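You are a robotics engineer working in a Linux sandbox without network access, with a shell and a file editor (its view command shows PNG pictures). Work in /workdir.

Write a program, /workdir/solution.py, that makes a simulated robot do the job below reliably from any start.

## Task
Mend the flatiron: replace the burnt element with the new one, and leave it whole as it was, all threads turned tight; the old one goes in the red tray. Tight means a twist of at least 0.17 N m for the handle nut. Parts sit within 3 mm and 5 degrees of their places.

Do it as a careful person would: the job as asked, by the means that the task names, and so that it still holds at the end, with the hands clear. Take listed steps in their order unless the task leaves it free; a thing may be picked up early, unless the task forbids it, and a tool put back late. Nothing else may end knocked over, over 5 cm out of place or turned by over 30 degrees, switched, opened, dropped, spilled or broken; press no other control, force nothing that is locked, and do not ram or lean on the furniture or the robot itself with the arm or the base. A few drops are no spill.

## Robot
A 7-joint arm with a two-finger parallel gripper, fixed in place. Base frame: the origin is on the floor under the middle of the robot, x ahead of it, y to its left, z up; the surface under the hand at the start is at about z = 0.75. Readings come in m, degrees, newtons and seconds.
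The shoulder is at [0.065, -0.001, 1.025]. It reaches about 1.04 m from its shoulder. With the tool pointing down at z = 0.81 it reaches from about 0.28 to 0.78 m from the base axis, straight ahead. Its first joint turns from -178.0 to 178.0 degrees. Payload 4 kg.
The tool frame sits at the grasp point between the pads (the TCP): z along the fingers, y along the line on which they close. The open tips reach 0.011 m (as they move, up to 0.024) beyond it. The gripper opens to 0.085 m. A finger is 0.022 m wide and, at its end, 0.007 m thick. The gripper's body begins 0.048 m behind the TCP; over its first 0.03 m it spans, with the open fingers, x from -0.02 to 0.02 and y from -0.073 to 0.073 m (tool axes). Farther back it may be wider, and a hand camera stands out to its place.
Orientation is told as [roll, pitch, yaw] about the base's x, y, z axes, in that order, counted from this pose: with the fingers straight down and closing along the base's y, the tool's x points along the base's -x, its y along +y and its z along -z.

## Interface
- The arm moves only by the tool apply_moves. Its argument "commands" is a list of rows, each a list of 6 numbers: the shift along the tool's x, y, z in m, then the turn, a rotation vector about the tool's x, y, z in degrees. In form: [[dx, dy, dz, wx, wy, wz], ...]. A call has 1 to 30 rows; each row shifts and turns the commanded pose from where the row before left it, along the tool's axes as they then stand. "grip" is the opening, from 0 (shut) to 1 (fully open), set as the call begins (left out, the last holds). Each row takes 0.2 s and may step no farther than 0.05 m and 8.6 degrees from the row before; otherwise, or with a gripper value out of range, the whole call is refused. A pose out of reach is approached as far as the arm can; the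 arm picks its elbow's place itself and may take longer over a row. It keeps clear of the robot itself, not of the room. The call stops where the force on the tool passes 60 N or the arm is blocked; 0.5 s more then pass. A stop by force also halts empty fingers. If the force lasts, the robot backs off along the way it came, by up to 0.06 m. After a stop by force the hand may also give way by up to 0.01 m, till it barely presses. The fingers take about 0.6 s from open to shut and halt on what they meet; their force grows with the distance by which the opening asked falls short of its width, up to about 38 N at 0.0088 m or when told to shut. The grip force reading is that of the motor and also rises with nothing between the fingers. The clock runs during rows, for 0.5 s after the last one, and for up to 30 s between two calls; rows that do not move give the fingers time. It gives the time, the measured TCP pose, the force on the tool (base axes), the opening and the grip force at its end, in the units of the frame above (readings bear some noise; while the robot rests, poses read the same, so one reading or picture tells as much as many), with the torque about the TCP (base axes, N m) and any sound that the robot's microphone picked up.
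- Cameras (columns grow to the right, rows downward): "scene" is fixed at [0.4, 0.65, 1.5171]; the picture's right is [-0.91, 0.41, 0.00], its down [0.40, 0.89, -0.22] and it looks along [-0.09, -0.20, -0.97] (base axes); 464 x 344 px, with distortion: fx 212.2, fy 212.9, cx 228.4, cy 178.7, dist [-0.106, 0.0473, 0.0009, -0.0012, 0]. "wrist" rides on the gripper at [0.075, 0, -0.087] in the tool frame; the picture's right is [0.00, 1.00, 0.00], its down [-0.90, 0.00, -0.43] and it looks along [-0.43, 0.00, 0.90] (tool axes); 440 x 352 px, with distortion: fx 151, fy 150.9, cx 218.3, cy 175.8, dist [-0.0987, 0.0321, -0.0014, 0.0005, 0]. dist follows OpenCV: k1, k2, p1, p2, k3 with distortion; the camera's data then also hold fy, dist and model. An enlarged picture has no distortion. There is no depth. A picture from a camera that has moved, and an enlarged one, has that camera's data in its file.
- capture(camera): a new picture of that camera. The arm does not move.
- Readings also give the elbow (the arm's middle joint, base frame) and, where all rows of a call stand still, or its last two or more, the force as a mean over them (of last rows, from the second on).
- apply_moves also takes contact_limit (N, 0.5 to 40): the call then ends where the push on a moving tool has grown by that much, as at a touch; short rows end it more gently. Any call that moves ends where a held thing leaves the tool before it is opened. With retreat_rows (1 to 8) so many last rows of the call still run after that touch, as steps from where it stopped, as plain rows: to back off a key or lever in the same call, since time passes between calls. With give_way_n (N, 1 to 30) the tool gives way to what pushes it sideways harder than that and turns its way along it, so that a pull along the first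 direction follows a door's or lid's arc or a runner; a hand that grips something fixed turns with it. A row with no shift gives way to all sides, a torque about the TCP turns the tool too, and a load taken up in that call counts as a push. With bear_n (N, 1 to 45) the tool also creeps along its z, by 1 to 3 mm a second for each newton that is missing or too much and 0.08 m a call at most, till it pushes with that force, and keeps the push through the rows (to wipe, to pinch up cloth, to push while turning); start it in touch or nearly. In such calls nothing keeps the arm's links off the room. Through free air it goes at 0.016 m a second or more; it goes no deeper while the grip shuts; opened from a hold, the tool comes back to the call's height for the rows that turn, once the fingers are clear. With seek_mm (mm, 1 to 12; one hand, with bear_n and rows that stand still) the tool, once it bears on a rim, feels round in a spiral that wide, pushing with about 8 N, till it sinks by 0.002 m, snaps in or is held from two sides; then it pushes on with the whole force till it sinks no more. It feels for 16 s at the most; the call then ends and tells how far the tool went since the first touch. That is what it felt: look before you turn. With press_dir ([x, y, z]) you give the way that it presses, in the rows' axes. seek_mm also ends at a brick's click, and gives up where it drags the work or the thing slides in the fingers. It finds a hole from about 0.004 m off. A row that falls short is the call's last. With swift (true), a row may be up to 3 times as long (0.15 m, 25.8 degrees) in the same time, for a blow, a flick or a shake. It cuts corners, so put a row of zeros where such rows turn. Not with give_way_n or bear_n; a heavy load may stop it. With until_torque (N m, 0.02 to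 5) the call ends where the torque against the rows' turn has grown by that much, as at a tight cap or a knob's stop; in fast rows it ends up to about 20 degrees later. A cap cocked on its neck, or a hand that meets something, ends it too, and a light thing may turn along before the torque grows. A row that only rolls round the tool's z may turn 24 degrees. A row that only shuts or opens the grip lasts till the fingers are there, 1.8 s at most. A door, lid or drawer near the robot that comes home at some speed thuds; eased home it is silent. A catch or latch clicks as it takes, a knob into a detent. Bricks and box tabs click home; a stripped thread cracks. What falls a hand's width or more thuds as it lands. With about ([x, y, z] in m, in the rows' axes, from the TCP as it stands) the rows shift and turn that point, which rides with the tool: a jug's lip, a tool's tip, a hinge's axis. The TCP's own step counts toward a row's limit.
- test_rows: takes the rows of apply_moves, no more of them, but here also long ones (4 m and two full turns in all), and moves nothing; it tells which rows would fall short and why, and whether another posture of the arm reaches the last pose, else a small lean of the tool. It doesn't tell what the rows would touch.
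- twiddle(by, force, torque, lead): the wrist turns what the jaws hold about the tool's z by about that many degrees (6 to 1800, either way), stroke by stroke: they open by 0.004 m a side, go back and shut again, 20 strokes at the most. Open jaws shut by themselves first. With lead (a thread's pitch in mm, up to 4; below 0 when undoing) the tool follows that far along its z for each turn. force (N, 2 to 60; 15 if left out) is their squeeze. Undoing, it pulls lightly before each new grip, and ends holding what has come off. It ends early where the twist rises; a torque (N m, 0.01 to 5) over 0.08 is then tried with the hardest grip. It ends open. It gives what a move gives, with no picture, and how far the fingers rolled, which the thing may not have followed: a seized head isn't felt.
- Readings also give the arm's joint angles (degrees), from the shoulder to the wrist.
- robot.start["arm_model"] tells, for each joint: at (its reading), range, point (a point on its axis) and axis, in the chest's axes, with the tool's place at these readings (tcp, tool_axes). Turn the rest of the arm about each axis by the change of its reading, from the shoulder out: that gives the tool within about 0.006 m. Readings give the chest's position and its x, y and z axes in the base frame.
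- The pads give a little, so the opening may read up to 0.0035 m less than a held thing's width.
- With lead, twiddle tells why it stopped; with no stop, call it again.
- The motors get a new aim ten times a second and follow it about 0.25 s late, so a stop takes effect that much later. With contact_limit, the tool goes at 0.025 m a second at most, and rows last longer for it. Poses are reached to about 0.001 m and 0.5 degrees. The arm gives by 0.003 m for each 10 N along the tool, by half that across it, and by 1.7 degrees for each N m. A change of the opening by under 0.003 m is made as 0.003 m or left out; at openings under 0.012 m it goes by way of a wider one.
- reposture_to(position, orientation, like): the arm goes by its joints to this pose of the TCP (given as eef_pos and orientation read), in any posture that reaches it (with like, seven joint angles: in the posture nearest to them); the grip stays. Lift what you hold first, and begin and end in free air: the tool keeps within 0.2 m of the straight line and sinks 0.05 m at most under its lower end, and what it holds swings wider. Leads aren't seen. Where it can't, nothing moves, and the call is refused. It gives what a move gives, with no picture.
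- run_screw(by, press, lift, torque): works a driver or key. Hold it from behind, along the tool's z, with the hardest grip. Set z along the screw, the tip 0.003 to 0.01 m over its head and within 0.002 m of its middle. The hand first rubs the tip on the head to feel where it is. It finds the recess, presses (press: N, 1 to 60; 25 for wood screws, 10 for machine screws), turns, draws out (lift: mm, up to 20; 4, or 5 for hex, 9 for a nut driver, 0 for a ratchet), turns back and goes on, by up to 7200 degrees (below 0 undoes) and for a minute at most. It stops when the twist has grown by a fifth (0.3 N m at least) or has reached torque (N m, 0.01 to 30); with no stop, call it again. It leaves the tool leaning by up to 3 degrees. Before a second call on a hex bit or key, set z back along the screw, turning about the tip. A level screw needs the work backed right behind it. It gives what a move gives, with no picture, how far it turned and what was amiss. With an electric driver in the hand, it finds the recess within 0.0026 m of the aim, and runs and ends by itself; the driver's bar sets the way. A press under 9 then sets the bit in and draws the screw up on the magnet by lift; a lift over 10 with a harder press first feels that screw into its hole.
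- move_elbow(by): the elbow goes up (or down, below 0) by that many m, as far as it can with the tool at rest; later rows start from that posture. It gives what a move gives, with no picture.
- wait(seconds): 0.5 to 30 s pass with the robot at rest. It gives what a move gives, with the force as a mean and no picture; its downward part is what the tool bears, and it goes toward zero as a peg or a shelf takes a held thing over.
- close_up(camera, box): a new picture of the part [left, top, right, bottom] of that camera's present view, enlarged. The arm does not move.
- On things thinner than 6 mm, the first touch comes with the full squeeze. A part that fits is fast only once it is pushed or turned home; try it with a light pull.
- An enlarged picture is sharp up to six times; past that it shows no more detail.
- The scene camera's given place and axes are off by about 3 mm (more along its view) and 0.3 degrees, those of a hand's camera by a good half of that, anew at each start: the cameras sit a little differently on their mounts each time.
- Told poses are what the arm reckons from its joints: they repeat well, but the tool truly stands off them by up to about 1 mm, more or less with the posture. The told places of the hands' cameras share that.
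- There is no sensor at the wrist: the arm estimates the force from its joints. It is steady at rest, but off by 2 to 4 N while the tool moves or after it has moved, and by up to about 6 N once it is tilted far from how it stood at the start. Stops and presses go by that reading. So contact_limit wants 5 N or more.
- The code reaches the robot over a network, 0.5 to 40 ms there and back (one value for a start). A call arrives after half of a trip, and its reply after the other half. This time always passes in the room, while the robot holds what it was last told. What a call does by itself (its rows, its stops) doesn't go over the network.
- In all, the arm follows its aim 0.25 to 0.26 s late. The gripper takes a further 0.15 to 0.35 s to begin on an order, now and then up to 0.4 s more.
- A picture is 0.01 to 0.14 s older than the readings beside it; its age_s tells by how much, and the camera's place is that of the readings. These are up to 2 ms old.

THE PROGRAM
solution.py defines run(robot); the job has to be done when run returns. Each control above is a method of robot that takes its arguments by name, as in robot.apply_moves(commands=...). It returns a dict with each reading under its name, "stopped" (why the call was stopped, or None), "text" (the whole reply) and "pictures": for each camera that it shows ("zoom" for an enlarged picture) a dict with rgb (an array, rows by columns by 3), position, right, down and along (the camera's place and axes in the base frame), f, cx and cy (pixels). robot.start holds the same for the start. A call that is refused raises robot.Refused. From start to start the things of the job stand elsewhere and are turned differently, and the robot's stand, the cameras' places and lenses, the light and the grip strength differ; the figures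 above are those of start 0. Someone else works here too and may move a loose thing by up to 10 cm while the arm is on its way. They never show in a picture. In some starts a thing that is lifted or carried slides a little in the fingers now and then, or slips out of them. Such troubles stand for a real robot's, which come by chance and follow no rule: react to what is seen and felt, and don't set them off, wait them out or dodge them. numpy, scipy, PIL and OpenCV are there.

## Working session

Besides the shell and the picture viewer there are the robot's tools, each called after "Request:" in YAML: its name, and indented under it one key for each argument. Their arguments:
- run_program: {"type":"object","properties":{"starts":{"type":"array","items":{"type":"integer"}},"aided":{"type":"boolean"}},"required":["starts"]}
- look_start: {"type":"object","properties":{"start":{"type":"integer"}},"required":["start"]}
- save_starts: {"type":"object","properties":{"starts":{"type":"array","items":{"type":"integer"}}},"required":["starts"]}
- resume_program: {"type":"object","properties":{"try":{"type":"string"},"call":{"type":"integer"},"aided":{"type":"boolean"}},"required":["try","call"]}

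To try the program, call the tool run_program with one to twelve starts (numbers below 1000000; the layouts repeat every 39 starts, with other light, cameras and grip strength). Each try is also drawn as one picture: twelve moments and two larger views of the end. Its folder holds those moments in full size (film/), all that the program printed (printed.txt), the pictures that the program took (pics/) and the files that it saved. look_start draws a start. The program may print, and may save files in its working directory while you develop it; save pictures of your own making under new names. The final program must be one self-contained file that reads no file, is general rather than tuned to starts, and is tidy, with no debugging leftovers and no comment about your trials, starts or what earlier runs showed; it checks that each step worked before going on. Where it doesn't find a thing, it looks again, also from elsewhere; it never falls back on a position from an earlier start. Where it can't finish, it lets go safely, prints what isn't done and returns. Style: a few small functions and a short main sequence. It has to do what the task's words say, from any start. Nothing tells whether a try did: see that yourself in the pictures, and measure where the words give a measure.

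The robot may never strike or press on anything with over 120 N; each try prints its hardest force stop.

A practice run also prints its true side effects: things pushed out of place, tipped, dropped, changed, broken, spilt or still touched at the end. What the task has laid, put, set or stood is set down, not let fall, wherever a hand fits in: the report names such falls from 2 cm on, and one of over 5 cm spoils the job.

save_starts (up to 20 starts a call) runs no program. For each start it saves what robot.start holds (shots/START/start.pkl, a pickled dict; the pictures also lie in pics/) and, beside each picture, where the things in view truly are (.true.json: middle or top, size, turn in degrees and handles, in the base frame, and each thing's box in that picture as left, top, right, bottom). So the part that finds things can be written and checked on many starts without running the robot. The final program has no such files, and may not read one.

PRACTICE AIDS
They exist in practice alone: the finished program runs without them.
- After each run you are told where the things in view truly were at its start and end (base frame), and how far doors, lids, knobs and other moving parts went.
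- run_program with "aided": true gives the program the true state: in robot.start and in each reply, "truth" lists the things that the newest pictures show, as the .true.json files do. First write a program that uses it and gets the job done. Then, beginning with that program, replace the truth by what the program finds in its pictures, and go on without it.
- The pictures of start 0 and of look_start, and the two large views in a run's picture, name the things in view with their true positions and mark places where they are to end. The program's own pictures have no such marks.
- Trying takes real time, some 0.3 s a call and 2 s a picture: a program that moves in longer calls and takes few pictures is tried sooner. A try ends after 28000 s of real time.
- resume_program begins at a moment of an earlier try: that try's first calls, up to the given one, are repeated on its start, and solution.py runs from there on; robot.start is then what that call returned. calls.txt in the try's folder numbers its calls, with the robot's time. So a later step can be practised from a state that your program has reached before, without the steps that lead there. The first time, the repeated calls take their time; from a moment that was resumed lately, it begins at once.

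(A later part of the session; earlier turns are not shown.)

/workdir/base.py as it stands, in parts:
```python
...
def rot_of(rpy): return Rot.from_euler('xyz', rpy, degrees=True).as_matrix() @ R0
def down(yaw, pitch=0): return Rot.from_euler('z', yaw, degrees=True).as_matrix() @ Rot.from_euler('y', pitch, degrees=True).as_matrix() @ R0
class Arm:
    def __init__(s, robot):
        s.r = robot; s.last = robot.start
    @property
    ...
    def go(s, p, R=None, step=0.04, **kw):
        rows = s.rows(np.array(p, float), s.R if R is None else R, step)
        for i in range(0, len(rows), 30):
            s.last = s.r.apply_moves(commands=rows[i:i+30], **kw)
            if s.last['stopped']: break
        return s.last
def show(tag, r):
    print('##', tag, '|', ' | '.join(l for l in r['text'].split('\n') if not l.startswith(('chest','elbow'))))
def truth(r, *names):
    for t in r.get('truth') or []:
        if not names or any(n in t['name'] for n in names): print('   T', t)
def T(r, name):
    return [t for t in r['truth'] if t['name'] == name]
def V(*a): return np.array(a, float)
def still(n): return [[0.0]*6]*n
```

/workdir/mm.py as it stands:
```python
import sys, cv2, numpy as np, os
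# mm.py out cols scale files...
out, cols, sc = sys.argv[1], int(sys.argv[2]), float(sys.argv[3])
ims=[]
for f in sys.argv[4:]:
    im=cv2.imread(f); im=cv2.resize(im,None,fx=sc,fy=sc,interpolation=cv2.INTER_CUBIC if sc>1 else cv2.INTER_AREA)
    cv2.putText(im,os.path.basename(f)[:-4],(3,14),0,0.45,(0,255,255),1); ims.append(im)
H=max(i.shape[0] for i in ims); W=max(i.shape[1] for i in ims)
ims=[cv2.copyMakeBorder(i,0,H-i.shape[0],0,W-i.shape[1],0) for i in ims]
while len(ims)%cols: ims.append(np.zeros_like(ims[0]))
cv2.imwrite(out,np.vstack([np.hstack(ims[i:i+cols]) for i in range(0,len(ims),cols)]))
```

View /workdir/view/a.png

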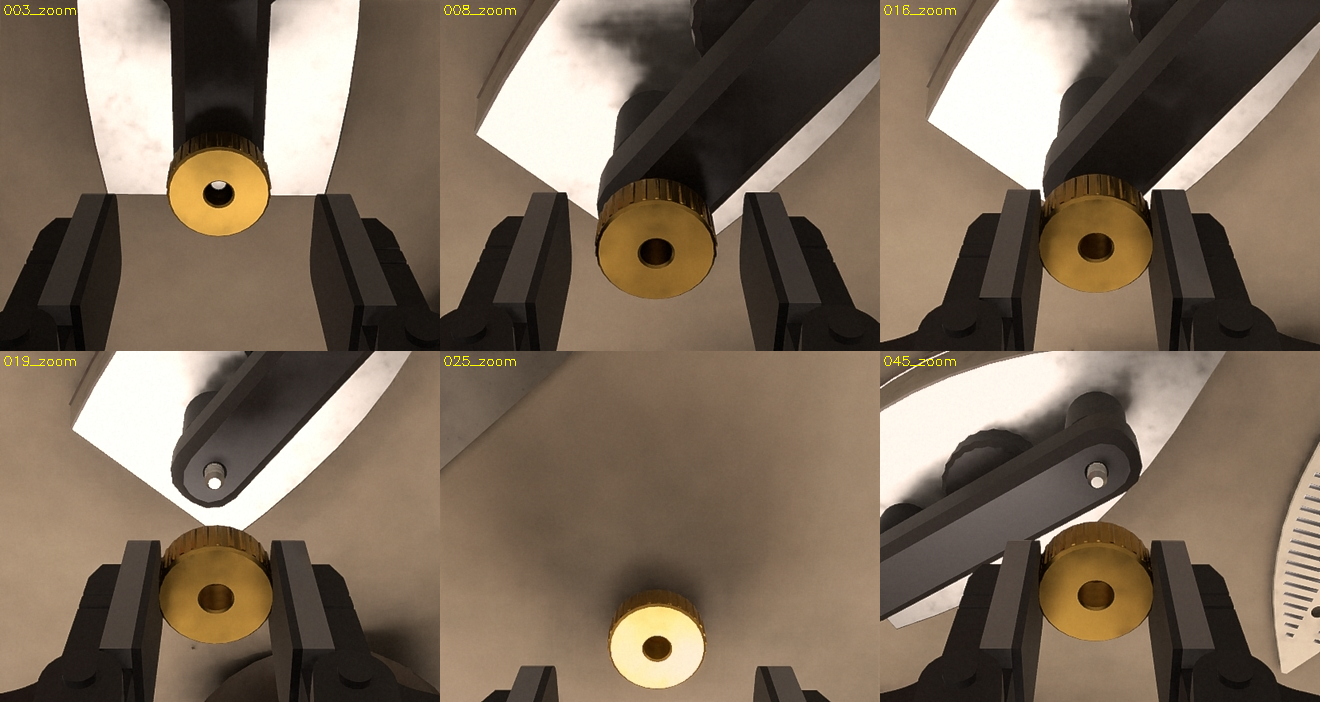

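Request:
resume_program:
  try: "runs/006_start12"
  call: 45
  aided: true

```text
start 12: the program crashed; ended at 451 s after 2 calls; force stops 0; side effects: none; picture: runs/007_start12/film.png
truly, at the start (base frame, m): iron soleplate middle [0.429, 0.438, 0.799], turned -173.0 degrees; iron hood middle [0.429, 0.438, 0.782], turned -173.0 degrees; iron handle middle [0.44, 0.439, 0.814], turned -173.0 degrees; new element middle [0.309, 0.558, 0.76], turned 50.0 degrees; handle nut middle [0.485, 0.444, 0.846], turned -173.0 degrees; handle nut middle [0.394, 0.434, 0.846], turned -173.0 degrees; red tray top [0.531, 0.231, 0.754], turned 123.0 degrees; leaflet middle [0.114, 0.791, 0.874], turned -43.0 degrees
truly, at the end (base frame, m): iron soleplate middle [0.429, 0.438, 0.799], turned -174.0 degrees; iron hood middle [0.43, 0.438, 0.782], turned -173.0 degrees; iron handle middle [0.44, 0.439, 0.814], turned -173.0 degrees; new element middle [0.309, 0.558, 0.76], turned 50.0 degrees; handle nut middle [0.33, 0.33, 0.757], turned -175.0 degrees; handle nut middle [0.369, 0.289, 0.757], turned -175.0 degrees; red tray top [0.531, 0.231, 0.754], turned 123.0 degrees; red tray middle [0.531, 0.231, 0.764], turned -57.0 degrees; upturned basket middle [0.441, 0.787, 0.786], turned 150.0 degrees; air filter middle [0.644, 0.755, 0.817], turned -117.0 degrees
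Traceback (most recent call last):
  File "solution.py", line 51, in run
    views(a, c, 7, 'handle')
    ~~~~~^^^^^^^^^^^^^^^^^^^
  File "solution.py", line 44, in views
    out.append((p['pictures']['wrist'], p['truth'], p['eef_pos'], p['orientation']))
                                                    ~^^^^^^^^^^^
KeyError: 'eef_pos'
```

```bash
cd /workdir; sed -i "s/p\['eef_pos'\], p\['orientation'\]/a.p, a.R/" solution.py; sed -i "s/s.r = robot; s.last = robot.start/s.r = robot; s.last = robot.start if 'eef_pos' in robot.start else robot.wait(seconds=0.5)/" solution.py base.py
```

```text
(no output)
```

Request:
resume_program:
  try: "runs/006_start12"
  call: 45
  aided: true

```text
start 12: the program ran to its end; ended at 496 s after 38 calls; force stops 0; side effects: none; picture: runs/008_start12/film.png
truly, at the start (base frame, m): iron soleplate middle [0.429, 0.438, 0.799], turned -173.0 degrees; iron hood middle [0.429, 0.438, 0.782], turned -173.0 degrees; iron handle middle [0.44, 0.439, 0.814], turned -173.0 degrees; new element middle [0.309, 0.558, 0.76], turned 50.0 degrees; handle nut middle [0.485, 0.444, 0.846], turned -173.0 degrees; handle nut middle [0.394, 0.434, 0.846], turned -173.0 degrees; red tray top [0.531, 0.231, 0.754], turned 123.0 degrees; leaflet middle [0.114, 0.791, 0.874], turned -43.0 degrees
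truly, at the end (base frame, m): iron soleplate middle [0.429, 0.438, 0.799], turned -174.0 degrees; pressure plate middle [0.428, 0.438, 0.775], turned -174.0 degrees; iron hood middle [0.43, 0.438, 0.782], turned -173.0 degrees; iron handle middle [0.23, 0.4, 0.775], turned 137.0 degrees; new element middle [0.309, 0.558, 0.76], turned 50.0 degrees; handle nut middle [0.33, 0.33, 0.757], turned -175.0 degrees; handle nut middle [0.369, 0.289, 0.757], turned -175.0 degrees; red tray top [0.531, 0.231, 0.754], turned 123.0 degrees; red tray middle [0.531, 0.231, 0.764], turned -57.0 degrees; upturned basket middle [0.441, 0.787, 0.786], turned 150.0 degrees; air filter middle [0.644, 0.755, 0.817], turned -117.0 degrees; jerrycan middle [0.791, 0.67, 0.815], turned -118.0 degrees
## at | clock: 468.4 | eef_pos: [0.4404, 0.4393, 0.847] | orientation: [0.3, 0.1, 6.9] | force: [0.4, -0.9, 0.3] | wrist_torque: [0.19, 0.25, -0.06] | opening: 0.0429 | finger_force: 0.1 | joint angles: [19.4, 75.2, -87.2, 71.1, 74.9, 91.9, 96.4] | joints allow a turn about the tool's z of: [350.0, -80.0]
## grip | clock: 470.5 | eef_pos: [0.4404, 0.4394, 0.8474] | orientation: [0.3, 0.1, 6.9] | force: [0.3, -0.9, 0.4] | mean force: [0.31, -0.81, 0.34] | wrist_torque: [0.18, 0.24, -0.06] | opening: 0.024 | finger_force: 42.7 | joint angles: [19.5, 75.1, -87.2, 71.1, 74.9, 91.9, 96.4] | joints allow a turn about the tool's z of: [350.0, -80.0]
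## lift | clock: 472.6 | eef_pos: [0.4398, 0.4398, 0.9276] | orientation: [0.3, 0.1, 6.9] | force: [-0.3, -0.6, -4.0] | wrist_torque: [0.09, 0.04, -0.18] | opening: 0.024 | finger_force: 43.0 | joint angles: [21.0, 68.6, -89.6, 64.8, 70.1, 98.3, 99.7] | joints allow a turn about the tool's z of: [340.0, -70.0]
   T {'name': 'iron soleplate', 'centre': [0.429, 0.438, 0.799], 'size': [0.2, 0.104, 0.098], 'yaw': -174.0, 'tilt': 0, 'foot_top_z': [0.75, 0.847]}
   T {'name': 'iron hood', 'centre': [0.43, 0.438, 0.782], 'size': [0.197, 0.102, 0.042], 'yaw': -173.0, 'tilt': 0, 'foot_top_z': [0.761, 0.803]}
   T {'name': 'iron handle', 'centre': [0.44, 0.439, 0.894], 'size': [0.12, 0.024, 0.05], 'yaw': -173.0, 'tilt': 0, 'foot_top_z': [0.869, 0.92]}
## put | clock: 477.3 | eef_pos: [0.2298, 0.4005, 0.8086] | orientation: [0.1, 0.0, -43.2] | force: [0.9, -0.9, 0.5] | wrist_torque: [0.21, 0.2, -0.09] | opening: 0.024 | finger_force: 43.1 | joint angles: [28.9, 55.8, -65.2, 105.7, 59.3, 60.9, 18.0] | joints allow a turn about the tool's z of: [300.0, -170.0] | stopped in row 3: the force on the tool changed by as much as was asked; the commanded pose now lies on the row's line, as far along as the tool got
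   T {'name': 'iron soleplate', 'centre': [0.429, 0.438, 0.799], 'size': [0.2, 0.104, 0.098], 'yaw': -174.0, 'tilt': 0, 'foot_top_z': [0.75, 0.847]}
   T {'name': 'iron hood', 'centre': [0.43, 0.438, 0.782], 'size': [0.197, 0.102, 0.042], 'yaw': -173.0, 'tilt': 0, 'foot_top_z': [0.761, 0.803]}
   T {'name': 'iron handle', 'centre': [0.23, 0.4, 0.775], 'size': [0.12, 0.024, 0.05], 'yaw': 137.0, 'tilt': 0, 'foot_top_z': [0.75, 0.8]}
```

```bash
cd /workdir; ls runs/008_start12; P=runs/008_start12/pics; python3 mm.py view/a.png 4 1 $(ls $P/*zoom.png); head -3 runs/008_start12/calls.txt;  tail -2 runs/008_start12/calls.txt; ls -la --time-style=full-iso runs/008_start12 | head -5
```

```text
calls.txt
film
film.png
handle.pkl
hood.pkl
pics
printed.txt
solution.py
1 3.0 s apply_moves
2 3.9 s apply_moves
3 3.9 s close_up
82 496.4 s capture
83 496.4 s close_up
total 8272
drwxr-xr-x 4 agent agent    4096 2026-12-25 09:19:39.331057215 +0000 .
drwxr-xr-x 8 agent agent    4096 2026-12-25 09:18:06.691057215 +0000 ..
-rw-r--r-- 1 agent agent    1731 1970-01-01 00:00:00.000000000 +0000 calls.txt
drwxr-xr-x 2 agent agent    4096 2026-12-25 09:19:39.271057215 +0000 film
```

View /workdir/view/a.png

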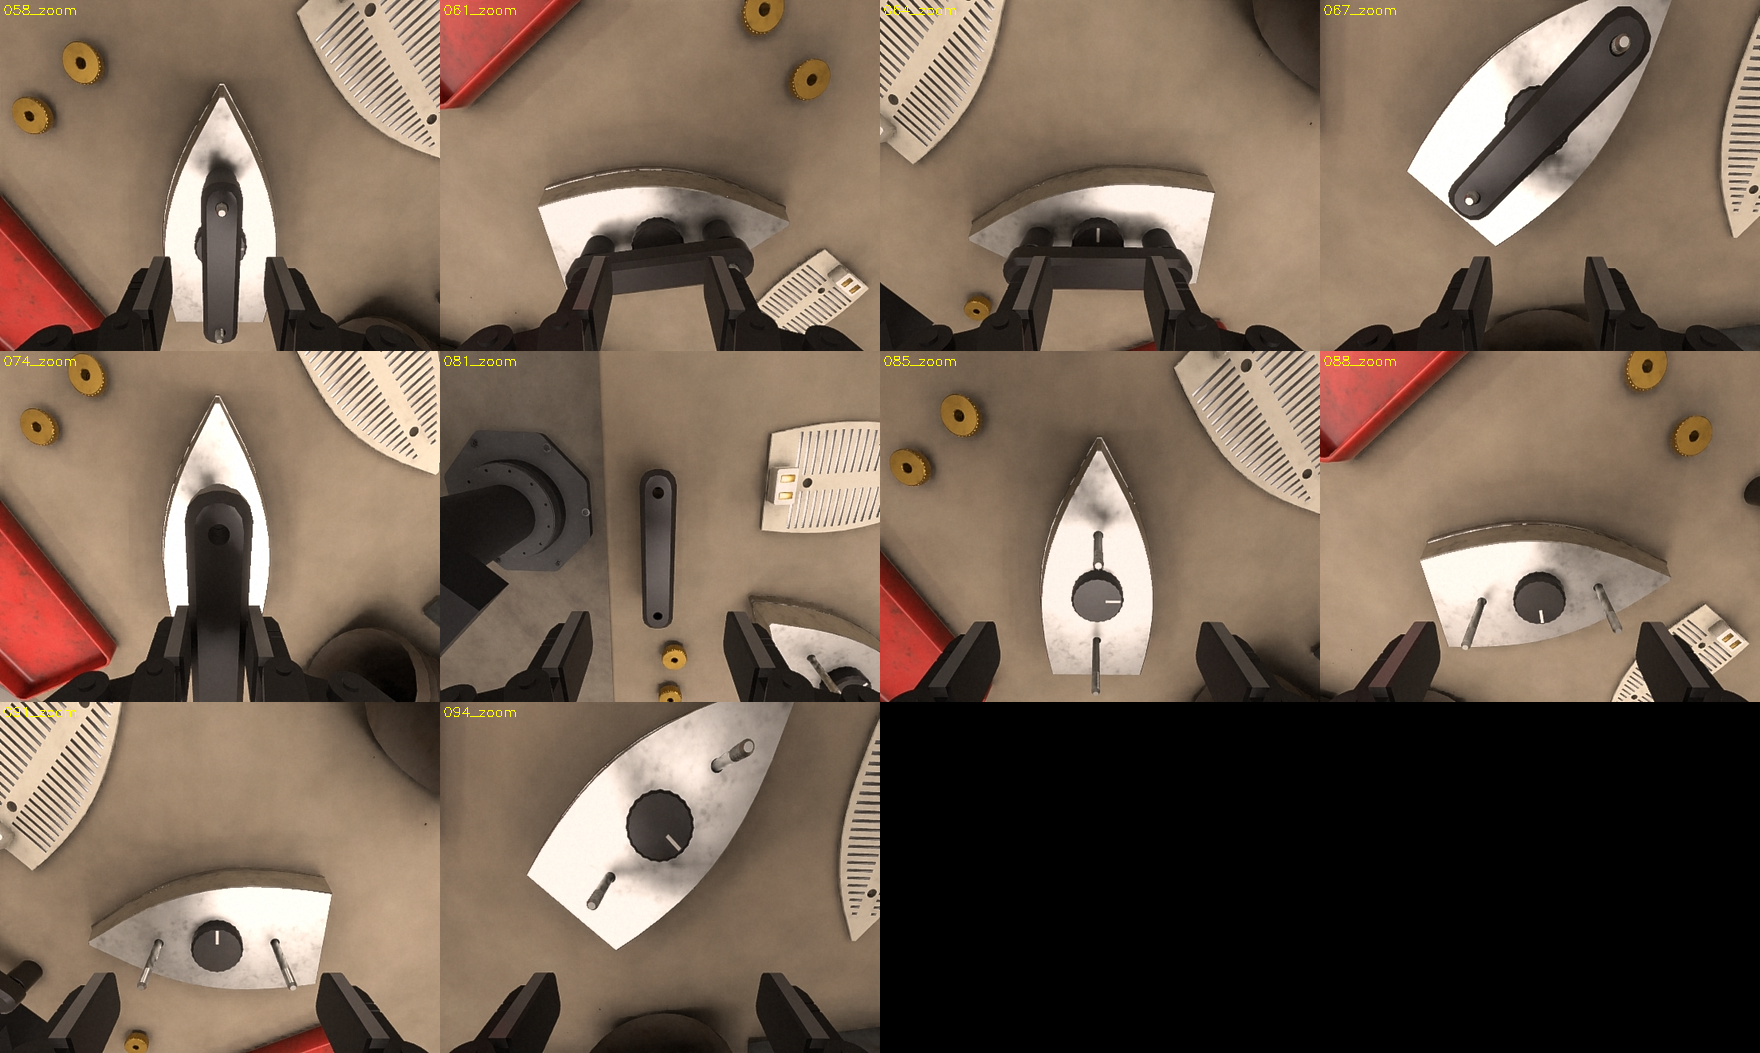

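```bash
cd /workdir; cat >> base.py <<'E'
import pickle
def repo(a, p, yaw):
    az = np.degrees(np.arctan2(p[1], p[0]-0.06))
    q7 = (180-az+yaw+180)%360-180
    a.last = a.r.reposture_to(position=[float(x) for x in p], orientation=[0,0,float(yaw)], like=[float(az),45,0,70,0,65,float(q7)])
    show('repo', a.last)
def views(a, c, yaw, tag, z=0.89, set_=((0,0.0), (-80,-0.03), (80,-0.03), (35,-0.08))):
    robot = a.r; out = []
    for dy, back in set_:
        R = down(yaw+dy)
        a.go([c[0],c[1],z] + R[:,0]*back*-1, R)
        p = robot.close_up(camera='wrist', box=[110,50,330,226])
        out.append((p['pictures']['zoom'], p.get('truth'), a.p, a.R))
    pickle.dump(out, open(tag+'.pkl','wb'))
E
cat base.py > solution.py; cat >> solution.py <<'E'
def run(robot):
    a = Arm(robot)
    c = V(0.44,0.439,0)
    repo(a, [c[0],c[1],0.90], -173)
    a.go([c[0],c[1],0.88], grip=0.75)
    r = a.go([c[0],c[1],0.8145], step=0.02, contact_limit=8); show('at', r)
    r = a.last = robot.apply_moves(commands=still(3), grip=0); show('grip', r)
    robot.close_up(camera='wrist', box=[110,50,330,226])
    r = a.go(a.p+[0,0,0.10], step=0.01); show('lift', r); truth(robot.capture(camera='wrist'), 'iron','plate','burnt')
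    robot.close_up(camera='wrist', box=[110,50,330,226])
    a.go([0.12,0.545,0.93], down(-225))
    a.go([0.12,0.545,0.815])
    r = a.go([0.12,0.545,0.79], step=0.01, contact_limit=6); show('put', r)
    a.last = robot.apply_moves(commands=still(3), grip=1)
    a.go([0.12,0.545,0.92]); truth(robot.capture(camera='wrist'), 'iron')
    robot.close_up(camera='wrist', box=[110,50,330,226])
    views(a, c, -173, 'plate')
    truth(robot.capture(camera='wrist'), 'plate','burnt')
E
python3 - <<'E'
import pickle, numpy as np
from base import *
for s in range(0,39,3):
    d=pickle.load(open(f'shots/{s}/start.pkl','rb'))
    R=rot_of(d['orientation']); w=d['pictures']['wrist']
    print(s,(R.T@(w['position']-d['eef_pos'])).round(4),(R.T@w['along']).round(3),w['f'],w['fy'],w['cx'],w['cy'],w['dist'], np.round(d['arm_model']['point'][1],3), d['chest position'])
E
```

```text
0 [ 0.0749  0.0001 -0.0866] [-0.431 -0.     0.902] 151.0 150.9 218.3 175.8 [-0.0987  0.0321 -0.0014  0.0005  0.    ] [ 0.065 -0.001  0.   ] [-0.0001, -0.0001, 1.0247]
3 [ 0.0751  0.0001 -0.087 ] [-0.429 -0.001  0.903] 151.0 150.9 218.3 175.8 [-0.0987  0.0321 -0.0014  0.0005  0.    ] [0.065 0.    0.   ] [-0.0001, -0.0002, 1.0249]
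6 [ 0.075   0.0003 -0.0868] [-0.43  -0.001  0.903] 151.0 150.9 218.3 175.8 [-0.0987  0.0321 -0.0014  0.0005  0.    ] [0.064 0.003 0.   ] [0.0, 0.0001, 1.0247]
9 [ 0.075  -0.0001 -0.0863] [-0.428  0.001  0.904] 151.0 150.9 218.3 175.8 [-0.0987  0.0321 -0.0014  0.0005  0.    ] [ 0.063 -0.004  0.   ] [-0.0001, -0.0001, 1.0247]
12 [ 0.0753 -0.     -0.0867] [-0.431 -0.001  0.902] 151.0 150.9 218.3 175.8 [-0.0987  0.0321 -0.0014  0.0005  0.    ] [0.065 0.    0.   ] [0.0, 0.0002, 1.0248]
15 [ 0.0751  0.     -0.0866] [-0.43   0.002  0.903] 151.0 150.9 218.3 175.8 [-0.0987  0.0321 -0.0014  0.0005  0.    ] [ 0.062 -0.005  0.   ] [0.0, -0.0, 1.0248]
18 [ 0.075   0.0001 -0.0865] [-0.432 -0.     0.902] 151.0 150.9 218.3 175.8 [-0.0987  0.0321 -0.0014  0.0005  0.    ] [ 0.063 -0.005  0.   ] [-0.0001, 0.0002, 1.0248]
21 [ 0.075   0.     -0.0864] [-0.431 -0.002  0.902] 151.0 150.9 218.3 175.8 [-0.0987  0.0321 -0.0014  0.0005  0.    ] [ 0.065 -0.001  0.   ] [-0.0001, 0.0, 1.0246]
24 [ 0.075   0.0001 -0.0869] [-0.429  0.001  0.903] 151.0 150.9 218.3 175.8 [-0.0987  0.0321 -0.0014  0.0005  0.    ] [ 0.065 -0.003  0.   ] [0.0001, 0.0001, 1.0248]
27 [ 0.0751 -0.0002 -0.0868] [-0.43   0.001  0.903] 151.0 150.9 218.3 175.8 [-0.0987  0.0321 -0.0014  0.0005  0.    ] [ 0.06  -0.005  0.   ] [-0.0002, -0.0001, 1.0247]
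30 [ 0.0749  0.0001 -0.0869] [-0.429  0.001  0.903] 151.0 150.9 218.3 175.8 [-0.0987  0.0321 -0.0014  0.0005  0.    ] [ 0.06  -0.005  0.   ] [-0.0002, -0.0001, 1.0247]
33 [ 0.075  -0.     -0.0866] [-0.431  0.001  0.902] 151.0 150.9 218.3 175.8 [-0.0987  0.0321 -0.0014  0.0005  0.    ] [ 0.057 -0.005  0.   ] [-0.0001, 0.0, 1.0249]
36 [ 0.075   0.0001 -0.0866] [-0.429 -0.     0.903] 151.0 150.9 218.3 175.8 [-0.0987  0.0321 -0.0014  0.0005  0.    ] [ 0.06  -0.005  0.   ] [0.0, -0.0001, 1.0249]
```

Request:
resume_program:
  try: "runs/008_start12"
  call: 83
  aided: true

```text
start 12: the program ran to its end; ended at 538 s after 24 calls; force stops 0; side effects: none; picture: runs/009_start12/film.png
truly, at the start (base frame, m): iron soleplate middle [0.429, 0.438, 0.799], turned -173.0 degrees; iron hood middle [0.429, 0.438, 0.782], turned -173.0 degrees; iron handle middle [0.44, 0.439, 0.814], turned -173.0 degrees; new element middle [0.309, 0.558, 0.76], turned 50.0 degrees; handle nut middle [0.485, 0.444, 0.846], turned -173.0 degrees; handle nut middle [0.394, 0.434, 0.846], turned -173.0 degrees; red tray top [0.531, 0.231, 0.754], turned 123.0 degrees; leaflet middle [0.114, 0.791, 0.874], turned -43.0 degrees
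truly, at the end (base frame, m): iron soleplate middle [0.429, 0.438, 0.799], turned -174.0 degrees; pressure plate middle [0.428, 0.438, 0.775], turned -174.0 degrees; iron hood middle [0.113, 0.553, 0.771], turned 134.0 degrees; iron handle middle [0.23, 0.4, 0.775], turned 137.0 degrees; new element middle [0.309, 0.558, 0.76], turned 50.0 degrees; handle nut middle [0.33, 0.33, 0.757], turned -175.0 degrees; handle nut middle [0.369, 0.289, 0.757], turned -175.0 degrees; burnt element middle [0.434, 0.438, 0.77], turned -174.0 degrees; red tray top [0.531, 0.231, 0.754], turned 123.0 degrees; red tray middle [0.531, 0.231, 0.764], turned -57.0 degrees; upturned basket middle [0.441, 0.787, 0.786], turned 150.0 degrees; air filter middle [0.644, 0.755, 0.817], turned -117.0 degrees; jerrycan middle [0.791, 0.67, 0.815], turned -118.0 degrees
 | force: [-0.5, -0.8, 0.9] | mean force: [-0.48, -0.41, 1.01] | wrist_torque: [0.12, -0.04, -0.14] | opening: 0.04 | finger_force: 43.6 | joint angles: [48.3, 49.6, -1.4, 74.0, 1.2, 56.5, -42.6] | joints allow a turn about the tool's z of: [170.0, -250.0]
## lift | clock: 515.7 | eef_pos: [0.4402, 0.4402, 0.9143] | orientation: [0.0, -0.1, -172.8] | force: [0.5, -1.3, -4.1] | wrist_torque: [0.26, 0.03, -0.17] | opening: 0.04 | finger_force: 42.4 | joint angles: [48.3, 43.1, -1.5, 67.1, 1.0, 69.9, -42.4] | joints allow a turn about the tool's z of: [160.0, -250.0]
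   T {'name': 'iron soleplate', 'centre': [0.429, 0.438, 0.799], 'size': [0.2, 0.104, 0.098], 'yaw': -174.0, 'tilt': 0, 'foot_top_z': [0.75, 0.847]}
   T {'name': 'pressure plate', 'centre': [0.428, 0.438, 0.775], 'size': [0.14, 0.076, 0.022], 'yaw': -174.0, 'tilt': 0, 'foot_top_z': [0.764, 0.786]}
   T {'name': 'iron hood', 'centre': [0.43, 0.438, 0.882], 'size': [0.197, 0.102, 0.042], 'yaw': -173.0, 'tilt': 0, 'foot_top_z': [0.86, 0.903]}
   T {'name': 'iron handle', 'centre': [0.23, 0.4, 0.775], 'size': [0.12, 0.024, 0.05], 'yaw': 137.0, 'tilt': 0, 'foot_top_z': [0.75, 0.8]}
## put | clock: 520.7 | eef_pos: [0.1198, 0.5454, 0.8038] | orientation: [-0.1, 0.1, 134.6] | force: [0.5, -0.8, -1.5] | wrist_torque: [0.19, 0.03, -0.09] | opening: 0.04 | finger_force: 42.9 | joint angles: [88.9, 46.7, 9.2, 83.1, -8.5, 50.8, -122.6] | joints allow a turn about the tool's z of: [90.0, -350.0] | stopped in row 3: the force on the tool changed by as much as was asked; the commanded pose now lies on the row's line, as far along as the tool got
   T {'name': 'iron soleplate', 'centre': [0.429, 0.438, 0.799], 'size': [0.2, 0.104, 0.098], 'yaw': -174.0, 'tilt': 0, 'foot_top_z': [0.75, 0.847]}
   T {'name': 'iron hood', 'centre': [0.113, 0.553, 0.771], 'size': [0.197, 0.102, 0.042], 'yaw': 134.0, 'tilt': 0, 'foot_top_z': [0.75, 0.792]}
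   T {'name': 'iron handle', 'centre': [0.23, 0.4, 0.775], 'size': [0.12, 0.024, 0.05], 'yaw': 137.0, 'tilt': 0, 'foot_top_z': [0.75, 0.8]}
   T {'name': 'iron soleplate', 'centre': [0.429, 0.438, 0.799], 'size': [0.2, 0.104, 0.098], 'yaw': -174.0, 'tilt': 0, 'foot_top_z': [0.75, 0.847]}
   T {'name': 'pressure plate', 'centre': [0.428, 0.438, 0.775], 'size': [0.14, 0.076, 0.022], 'yaw': -174.0, 'tilt': 0, 'foot_top_z': [0.764, 0.786]}
   T {'name': 'burnt element', 'centre': [0.434, 0.438, 0.77], 'size': [0.168, 0.082, 0.02], 'yaw': -174.0, 'tilt': 0, 'foot_top_z': [0.76, 0.78]}
```

```bash
cd /workdir; P=$(ls -d runs/* | tail -1)/pics; python3 mm.py view/a.png 4 1 $(ls $P/*zoom.png)
```

```text
(no output)
```

View /workdir/view/a.png

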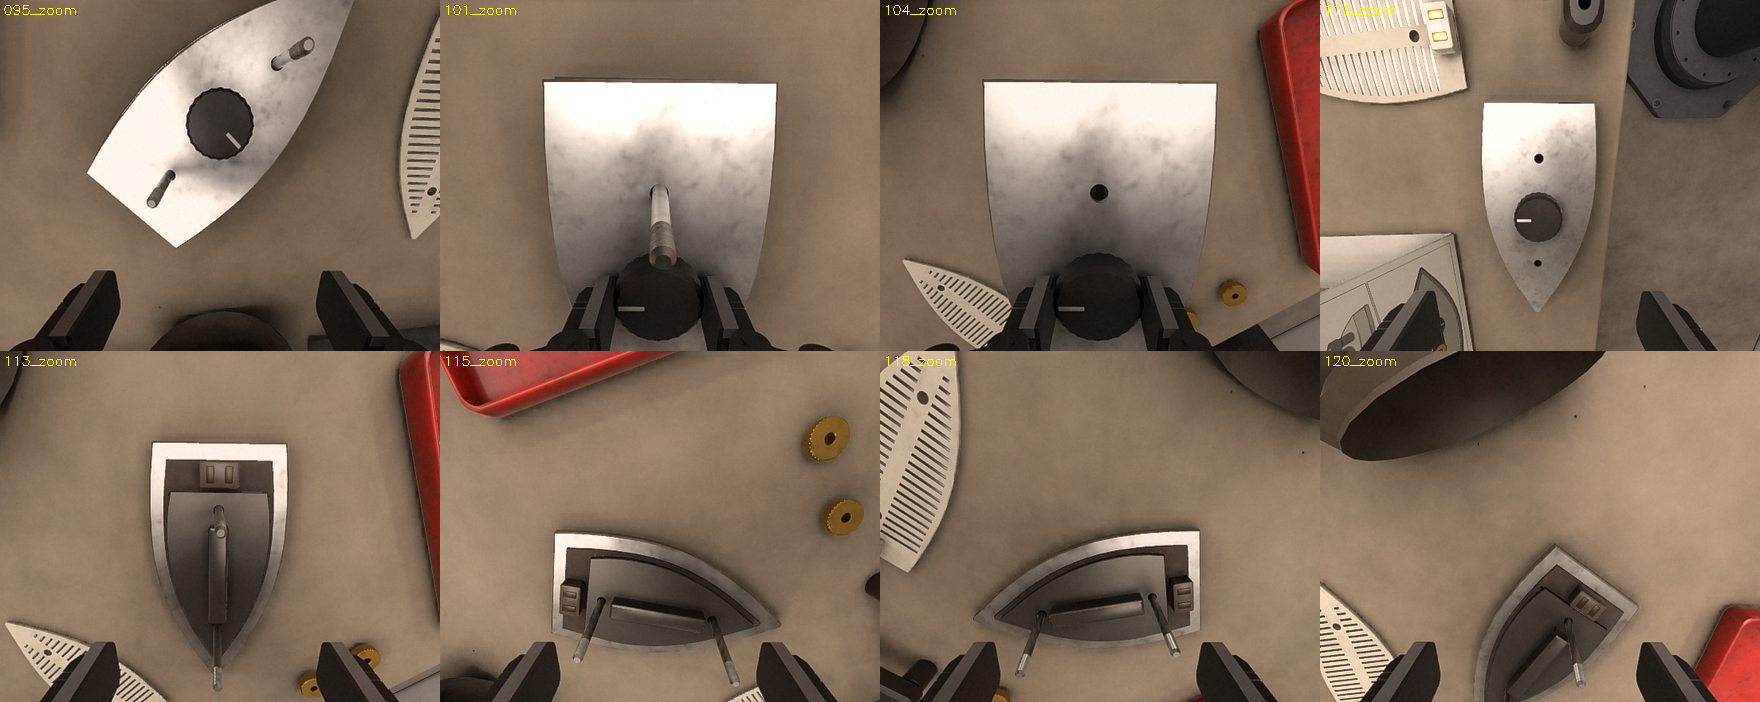

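```bash
cd /workdir; cat base.py > solution.py; cat >> solution.py <<'E'
def run(robot):
    a = Arm(robot)
    c = V(0.4395,0.439,0)
    Z=[110,50,330,226]
    repo(a, [c[0],c[1],0.88], -174)
    a.go([c[0],c[1],0.85], grip=0.45)
    r = a.go([c[0],c[1],0.797], step=0.02, contact_limit=8); show('at', r)
    r = a.last = robot.apply_moves(commands=still(3), grip=0); show('grip', r)
    robot.close_up(camera='wrist', box=Z)
    r = a.go(a.p+[0,0,0.10], step=0.01); show('lift', r); 
    truth(robot.close_up(camera='wrist', box=Z), 'plate','burnt')
    s = V(0.45,0.575,0)
    a.go([s[0],s[1],0.89], down(-225))
    a.go([s[0],s[1],0.795])
    r = a.go([s[0],s[1],0.77], step=0.01, contact_limit=6); show('put', r)
    a.last = robot.apply_moves(commands=still(3), grip=0.6)
    a.go([s[0],s[1],0.85])
    views(a, s, -225, 'plate2', z=0.84, set_=((0,0.0), (70,-0.02), (140,-0.03)))
    a.go([s[0],s[1],0.90])
    views(a, c, -174, 'burnt', z=0.875, set_=((0,0.0), (80,-0.03)))
    nose = V(np.cos(np.radians(-174)), np.sin(np.radians(-174)), 0)
    g = c - 0.073*nose
    repo(a, [g[0],g[1],0.89], 6)
    r = a.go([g[0],g[1],0.80], step=0.02, contact_limit=8, grip=0.65); show('at', r)
    r = a.go([g[0],g[1],0.791], step=0.02, contact_limit=8); show('at', r)
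    robot.close_up(camera='wrist', box=Z)
    r = a.last = robot.apply_moves(commands=still(3), grip=0); show('grip', r)
    robot.close_up(camera='wrist', box=Z)
    r = a.go(a.p+[0,0,0.10], step=0.01); show('lift', r); 
    truth(robot.close_up(camera='wrist', box=Z), 'sole','burnt')
    t = V(0.531,0.231,0); d = V(np.cos(np.radians(213)), np.sin(np.radians(213)), 0)
    g = t - 0.079*d
    a.go([g[0],g[1],0.89], down(33))
    a.go([g[0],g[1],0.795])
    r = a.go([g[0],g[1],0.77], step=0.01, contact_limit=6); show('put', r)
    a.last = robot.apply_moves(commands=still(3), grip=0.6)
    a.go([g[0],g[1],0.88]); truth(robot.close_up(camera='wrist', box=Z), 'sole','burnt')
    repo(a, [c[0],c[1],0.88], -174)
    views(a, c, -174, 'sole', z=0.875, set_=((0,0.0), (80,-0.03), (-80,-0.03)))
    n = V(0.309,0.558,0)
    repo(a, [n[0],n[1],0.88], 230)
    views(a, n, 230, 'new', z=0.84, set_=((0,0.0), (70,-0.03), (-70,-0.03)))
E
```

```text
(no output)
```

Request:
resume_program:
  try: "runs/009_start12"
  call: 107
  aided: true

```text
start 12: the program ran to its end; ended at 623 s after 51 calls; force stops 0; side effects: none; picture: runs/010_start12/film.png
truly, at the start (base frame, m): iron soleplate middle [0.429, 0.438, 0.799], turned -173.0 degrees; iron hood middle [0.429, 0.438, 0.782], turned -173.0 degrees; iron handle middle [0.44, 0.439, 0.814], turned -173.0 degrees; new element middle [0.309, 0.558, 0.76], turned 50.0 degrees; handle nut middle [0.485, 0.444, 0.846], turned -173.0 degrees; handle nut middle [0.394, 0.434, 0.846], turned -173.0 degrees; red tray top [0.531, 0.231, 0.754], turned 123.0 degrees; leaflet middle [0.114, 0.791, 0.874], turned -43.0 degrees
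truly, at the end (base frame, m): iron soleplate middle [0.429, 0.438, 0.799], turned -174.0 degrees; pressure plate middle [0.442, 0.583, 0.761], turned 135.0 degrees; iron hood middle [0.113, 0.553, 0.771], turned 134.0 degrees; iron handle middle [0.23, 0.4, 0.775], turned 137.0 degrees; new element middle [0.309, 0.558, 0.76], turned 50.0 degrees; handle nut middle [0.33, 0.33, 0.757], turned -175.0 degrees; handle nut middle [0.369, 0.289, 0.757], turned -175.0 degrees; burnt element middle [0.532, 0.231, 0.764], turned -147.0 degrees; red tray top [0.531, 0.231, 0.754], turned 123.0 degrees; upturned basket middle [0.441, 0.787, 0.786], turned 150.0 degrees; leaflet middle [0.114, 0.791, 0.874], turned -43.0 degrees; red tray middle [0.531, 0.231, 0.764], turned -57.0 degrees; air filter middle [0.649, 0.759, 0.816], turned -116.0 degrees
 [0.5117, 0.4467, 0.7913] | orientation: [0.2, 0.0, 5.9] | force: [-1.0, -1.6, 0.1] | wrist_torque: [0.3, -0.05, -0.12] | opening: 0.0556 | finger_force: 0.1 | joint angles: [40.9, 58.5, -8.5, 59.6, 8.1, 62.4, 136.8] | joints allow a turn about the tool's z of: [350.0, -50.0]
## grip | clock: 580.7 | eef_pos: [0.5117, 0.4467, 0.7913] | orientation: [0.2, 0.0, 5.9] | force: [-0.9, -1.5, 0.1] | mean force: [-0.91, -1.54, 0.17] | wrist_torque: [0.3, -0.05, -0.11] | opening: 0.0259 | finger_force: 42.6 | joint angles: [40.9, 58.5, -8.5, 59.6, 8.1, 62.3, 136.8] | joints allow a turn about the tool's z of: [350.0, -50.0]
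## lift | clock: 583.4 | eef_pos: [0.5124, 0.4469, 0.8914] | orientation: [0.2, -0.1, 6.0] | force: [-0.6, -0.1, -3.0] | wrist_torque: [0.03, -0.09, -0.16] | opening: 0.0259 | finger_force: 42.6 | joint angles: [40.6, 52.6, -10.0, 52.9, 8.1, 74.9, 137.2] | joints allow a turn about the tool's z of: [340.0, -50.0]
   T {'name': 'iron soleplate', 'centre': [0.429, 0.438, 0.799], 'size': [0.2, 0.104, 0.098], 'yaw': -174.0, 'tilt': 0, 'foot_top_z': [0.75, 0.847]}
   T {'name': 'burnt element', 'centre': [0.435, 0.438, 0.87], 'size': [0.168, 0.082, 0.02], 'yaw': -174.0, 'tilt': 0, 'foot_top_z': [0.86, 0.88]}
## put | clock: 587.4 | eef_pos: [0.5978, 0.2738, 0.7856] | orientation: [-0.1, 0.2, 32.7] | force: [0.3, -1.8, 1.5] | wrist_torque: [0.32, -0.04, -0.06] | opening: 0.0259 | finger_force: 42.1 | joint angles: [13.6, 58.3, -28.9, 68.2, 28.3, 60.4, 168.0] | joints allow a turn about the tool's z of: [360.0, -20.0] | stopped in row 3: the force on the tool changed by as much as was asked; the commanded pose now lies on the row's line, as far along as the tool got
   T {'name': 'iron soleplate', 'centre': [0.429, 0.438, 0.799], 'size': [0.2, 0.104, 0.098], 'yaw': -174.0, 'tilt': 0, 'foot_top_z': [0.75, 0.847]}
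   T {'name': 'burnt element', 'centre': [0.532, 0.231, 0.764], 'size': [0.168, 0.082, 0.02], 'yaw': -147.0, 'tilt': 0, 'foot_top_z': [0.754, 0.774]}
## repo | clock: 601.8 | eef_pos: [0.4399, 0.4385, 0.88] | orientation: [0.1, -0.2, -173.8] | force: [1.2, -1.1, -1.2] | wrist_torque: [0.17, 0.2, -0.1] | opening: 0.0513 | finger_force: 0.0 | joint angles: [49.0, 44.8, 0.2, 70.4, -0.2, 65.0, -42.6]
## repo | clock: 615.5 | eef_pos: [0.3091, 0.5578, 0.8802] | orientation: [0.2, 0.0, -130.2] | force: [1.4, -1.9, -1.1] | wrist_torque: [0.39, 0.21, 0.05] | opening: 0.0513 | finger_force: 0.1 | joint angles: [66.3, 48.9, 0.9, 61.9, -0.6, 69.3, -15.7]
```

```bash
cd /workdir; D=$(ls -d runs/* | tail -1); P=$D/pics; python3 mm.py view/a.png 5 0.85 $(ls $P/*zoom.png | tail -n +2); cut -c1-200 $D/printed.txt | head -14; tail -1 $D/calls.txt
```

```text
## repo | clock: 540.4 | eef_pos: [0.4399, 0.439, 0.8807] | orientation: [0.0, 0.2, -173.9] | force: [0.5, 0.7, -0.7] | wrist_torque: [-0.02, 0.14, -0.18] | opening: 0.0853 | finger_force: 0.1 | joint
## at | clock: 544.5 | eef_pos: [0.4395, 0.4391, 0.7973] | orientation: [0.0, 0.3, -173.9] | force: [-1.0, -0.8, -0.5] | wrist_torque: [0.1, -0.06, 0.01] | opening: 0.0383 | finger_force: 0.0 | joint 
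## grip | clock: 546.0 | eef_pos: [0.4394, 0.4391, 0.7973] | orientation: [-0.1, 0.3, -173.9] | force: [-1.8, -0.8, 0.2] | mean force: [-0.96, -0.47, -0.46] | wrist_torque: [0.05, -0.21, 0.05] | openi
## lift | clock: 548.6 | eef_pos: [0.4397, 0.4392, 0.8972] | orientation: [0.0, 0.2, -173.9] | force: [0.0, -0.2, -7.7] | wrist_torque: [0.04, 0.03, -0.27] | opening: 0.014 | finger_force: 42.4 | join
   T {'name': 'iron soleplate', 'centre': [0.429, 0.438, 0.799], 'size': [0.2, 0.104, 0.098], 'yaw': -174.0, 'tilt': 0, 'foot_top_z': [0.75, 0.847]}
   T {'name': 'pressure plate', 'centre': [0.429, 0.437, 0.875], 'size': [0.14, 0.076, 0.022], 'yaw': -174.0, 'tilt': 0, 'foot_top_z': [0.864, 0.886]}
   T {'name': 'burnt element', 'centre': [0.434, 0.438, 0.77], 'size': [0.168, 0.082, 0.02], 'yaw': -174.0, 'tilt': 0, 'foot_top_z': [0.76, 0.78]}
## put | clock: 553.2 | eef_pos: [0.4493, 0.575, 0.7834] | orientation: [-0.1, 0.1, 135.0] | force: [0.2, 1.2, -2.6] | wrist_torque: [-0.29, -0.12, -0.08] | opening: 0.014 | finger_force: 42.9 | joint
## repo | clock: 574.2 | eef_pos: [0.5127, 0.4462, 0.8898] | orientation: [0.2, 0.0, 6.0] | force: [-1.4, -0.2, -1.4] | wrist_torque: [0.06, -0.14, -0.1] | opening: 0.0516 | finger_force: 0.0 | joint 
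## at | clock: 578.3 | eef_pos: [0.5115, 0.4464, 0.7998] | orientation: [0.1, 0.0, 5.9] | force: [-0.3, -0.5, 0.7] | wrist_torque: [0.1, 0.05, -0.15] | opening: 0.0556 | finger_force: 0.1 | joint angl
## at | clock: 579.2 | eef_pos: [0.5117, 0.4467, 0.7913] | orientation: [0.2, 0.0, 5.9] | force: [-1.0, -1.6, 0.1] | wrist_torque: [0.3, -0.05, -0.12] | opening: 0.0556 | finger_force: 0.1 | joint ang
## grip | clock: 580.7 | eef_pos: [0.5117, 0.4467, 0.7913] | orientation: [0.2, 0.0, 5.9] | force: [-0.9, -1.5, 0.1] | mean force: [-0.91, -1.54, 0.17] | wrist_torque: [0.3, -0.05, -0.11] | opening: 0
## lift | clock: 583.4 | eef_pos: [0.5124, 0.4469, 0.8914] | orientation: [0.2, -0.1, 6.0] | force: [-0.6, -0.1, -3.0] | wrist_torque: [0.03, -0.09, -0.16] | opening: 0.0259 | finger_force: 42.6 | joi
   T {'name': 'iron soleplate', 'centre': [0.429, 0.438, 0.799], 'size': [0.2, 0.104, 0.098], 'yaw': -174.0, 'tilt': 0, 'foot_top_z': [0.75, 0.847]}
158 623.0 s close_up
```

View /workdir/view/a.png

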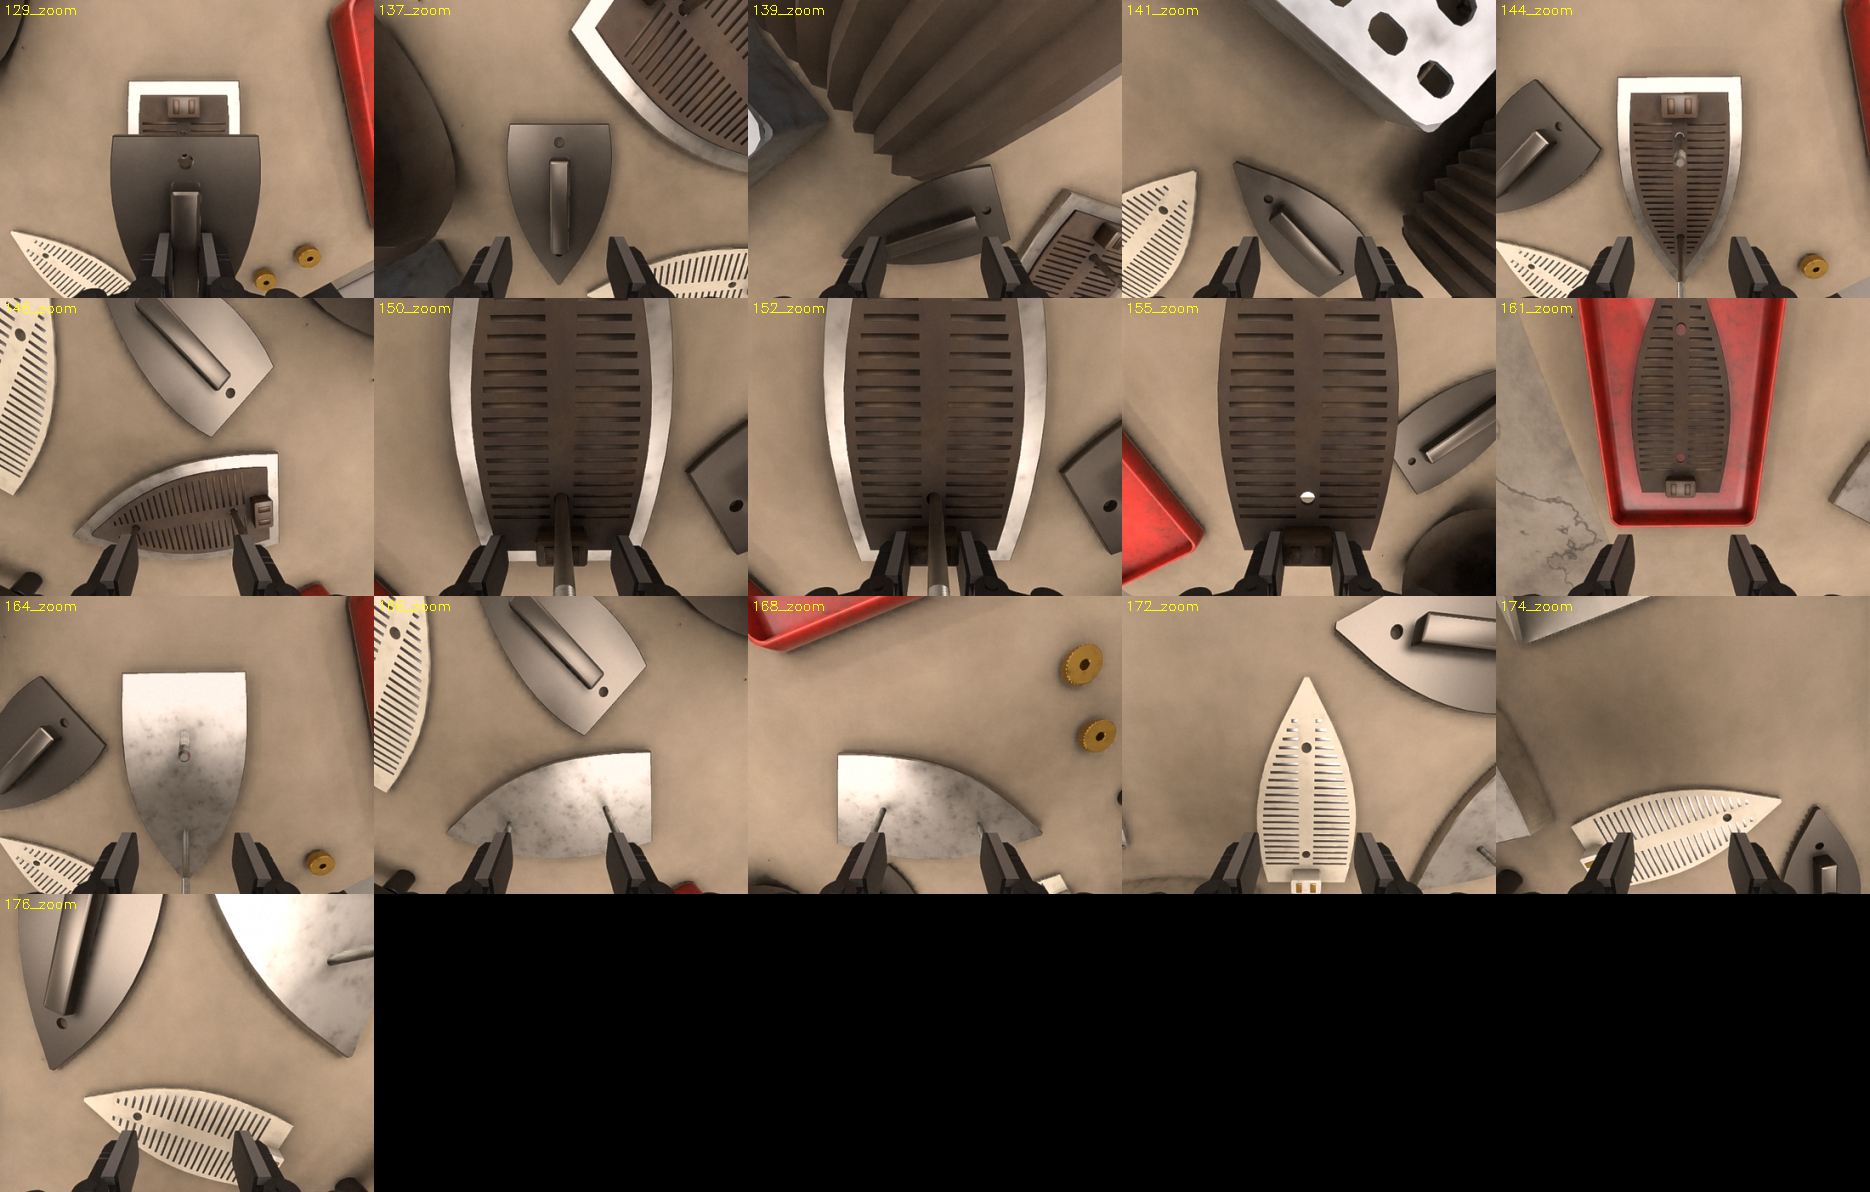

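```bash
cd /workdir; cat >> base.py <<'E'
def brief(tag, r):
    print('#', tag, 't', r['clock'], r['eef_pos'], r['orientation'], 'F', r['force'], 'M', r['wrist_torque'], 'o', r['opening'], r['finger_force'], 'q', r['joint angles'][2], r['joint angles'][6], r['stopped'] and r['stopped'][:60], r.get('sound',''))
def U(d): return V(np.cos(np.radians(d)), np.sin(np.radians(d)), 0)
def roll(d):
    n = int(np.ceil(abs(d)/24)); return [[0,0,0,0,0,d/n]]*n
E
cat base.py > solution.py; cat >> solution.py <<'E'
Z=[110,50,330,226]
def move(a, g, yaw, zg, op, g2, yaw2, zput, ztop):
    robot = a.r
    a.go([g[0],g[1],0.90], down(yaw), grip=op)
    a.go([g[0],g[1],zg+0.02]); a.go([g[0],g[1],zg], step=0.01)
    a.last = robot.apply_moves(commands=still(1), grip=0); brief('grip', a.last)
    a.go([g[0],g[1],ztop+0.02], step=0.03)
    a.go([g2[0],g2[1],ztop+0.02], down(yaw2)); a.go([g2[0],g2[1],ztop+0.005]); brief('over', a.last)
    truth(robot.close_up(camera='wrist', box=Z), 'new', 'plate', 'hood', 'iron handle')
    a.go([g2[0],g2[1],zput-0.005], step=0.02, contact_limit=6); brief('in', a.last)
    robot.close_up(camera='wrist', box=Z)
    a.last = robot.apply_moves(commands=still(1), grip=op); brief('open', a.last)
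    a.go([g2[0],g2[1],0.90])
def run(robot):
    a = Arm(robot)
    c = V(0.4395,0.439,0)
    a.go([a.p[0],a.p[1],0.9])
    g = V(0.309,0.558,0) - 0.0785*U(50)
    repo(a, [g[0],g[1],0.9], 230)
    move(a, g, 230, 0.781, 0.55, c-0.073*U(-174), 366, 0.791, 0.878)
    repo(a, [c[0],c[1],0.9], -174)
    move(a, V(0.4495,0.575,0), 135, 0.783, 0.4, c, -174, 0.797, 0.88)
    a.go([0.3,0.4,0.92], down(160))
    move(a, V(0.12,0.5453,0), 134.6, 0.804, 0.7, c, -173.5, 0.8145, 0.902)
    repo(a, [0.23,0.40,0.92], 137)
    move(a, V(0.23,0.4003,0), 137, 0.8086, 0.5, c, -173.5, 0.8474, 0.906)
    truth(robot.capture(camera='wrist'))
E
```

```text
(no output)
```

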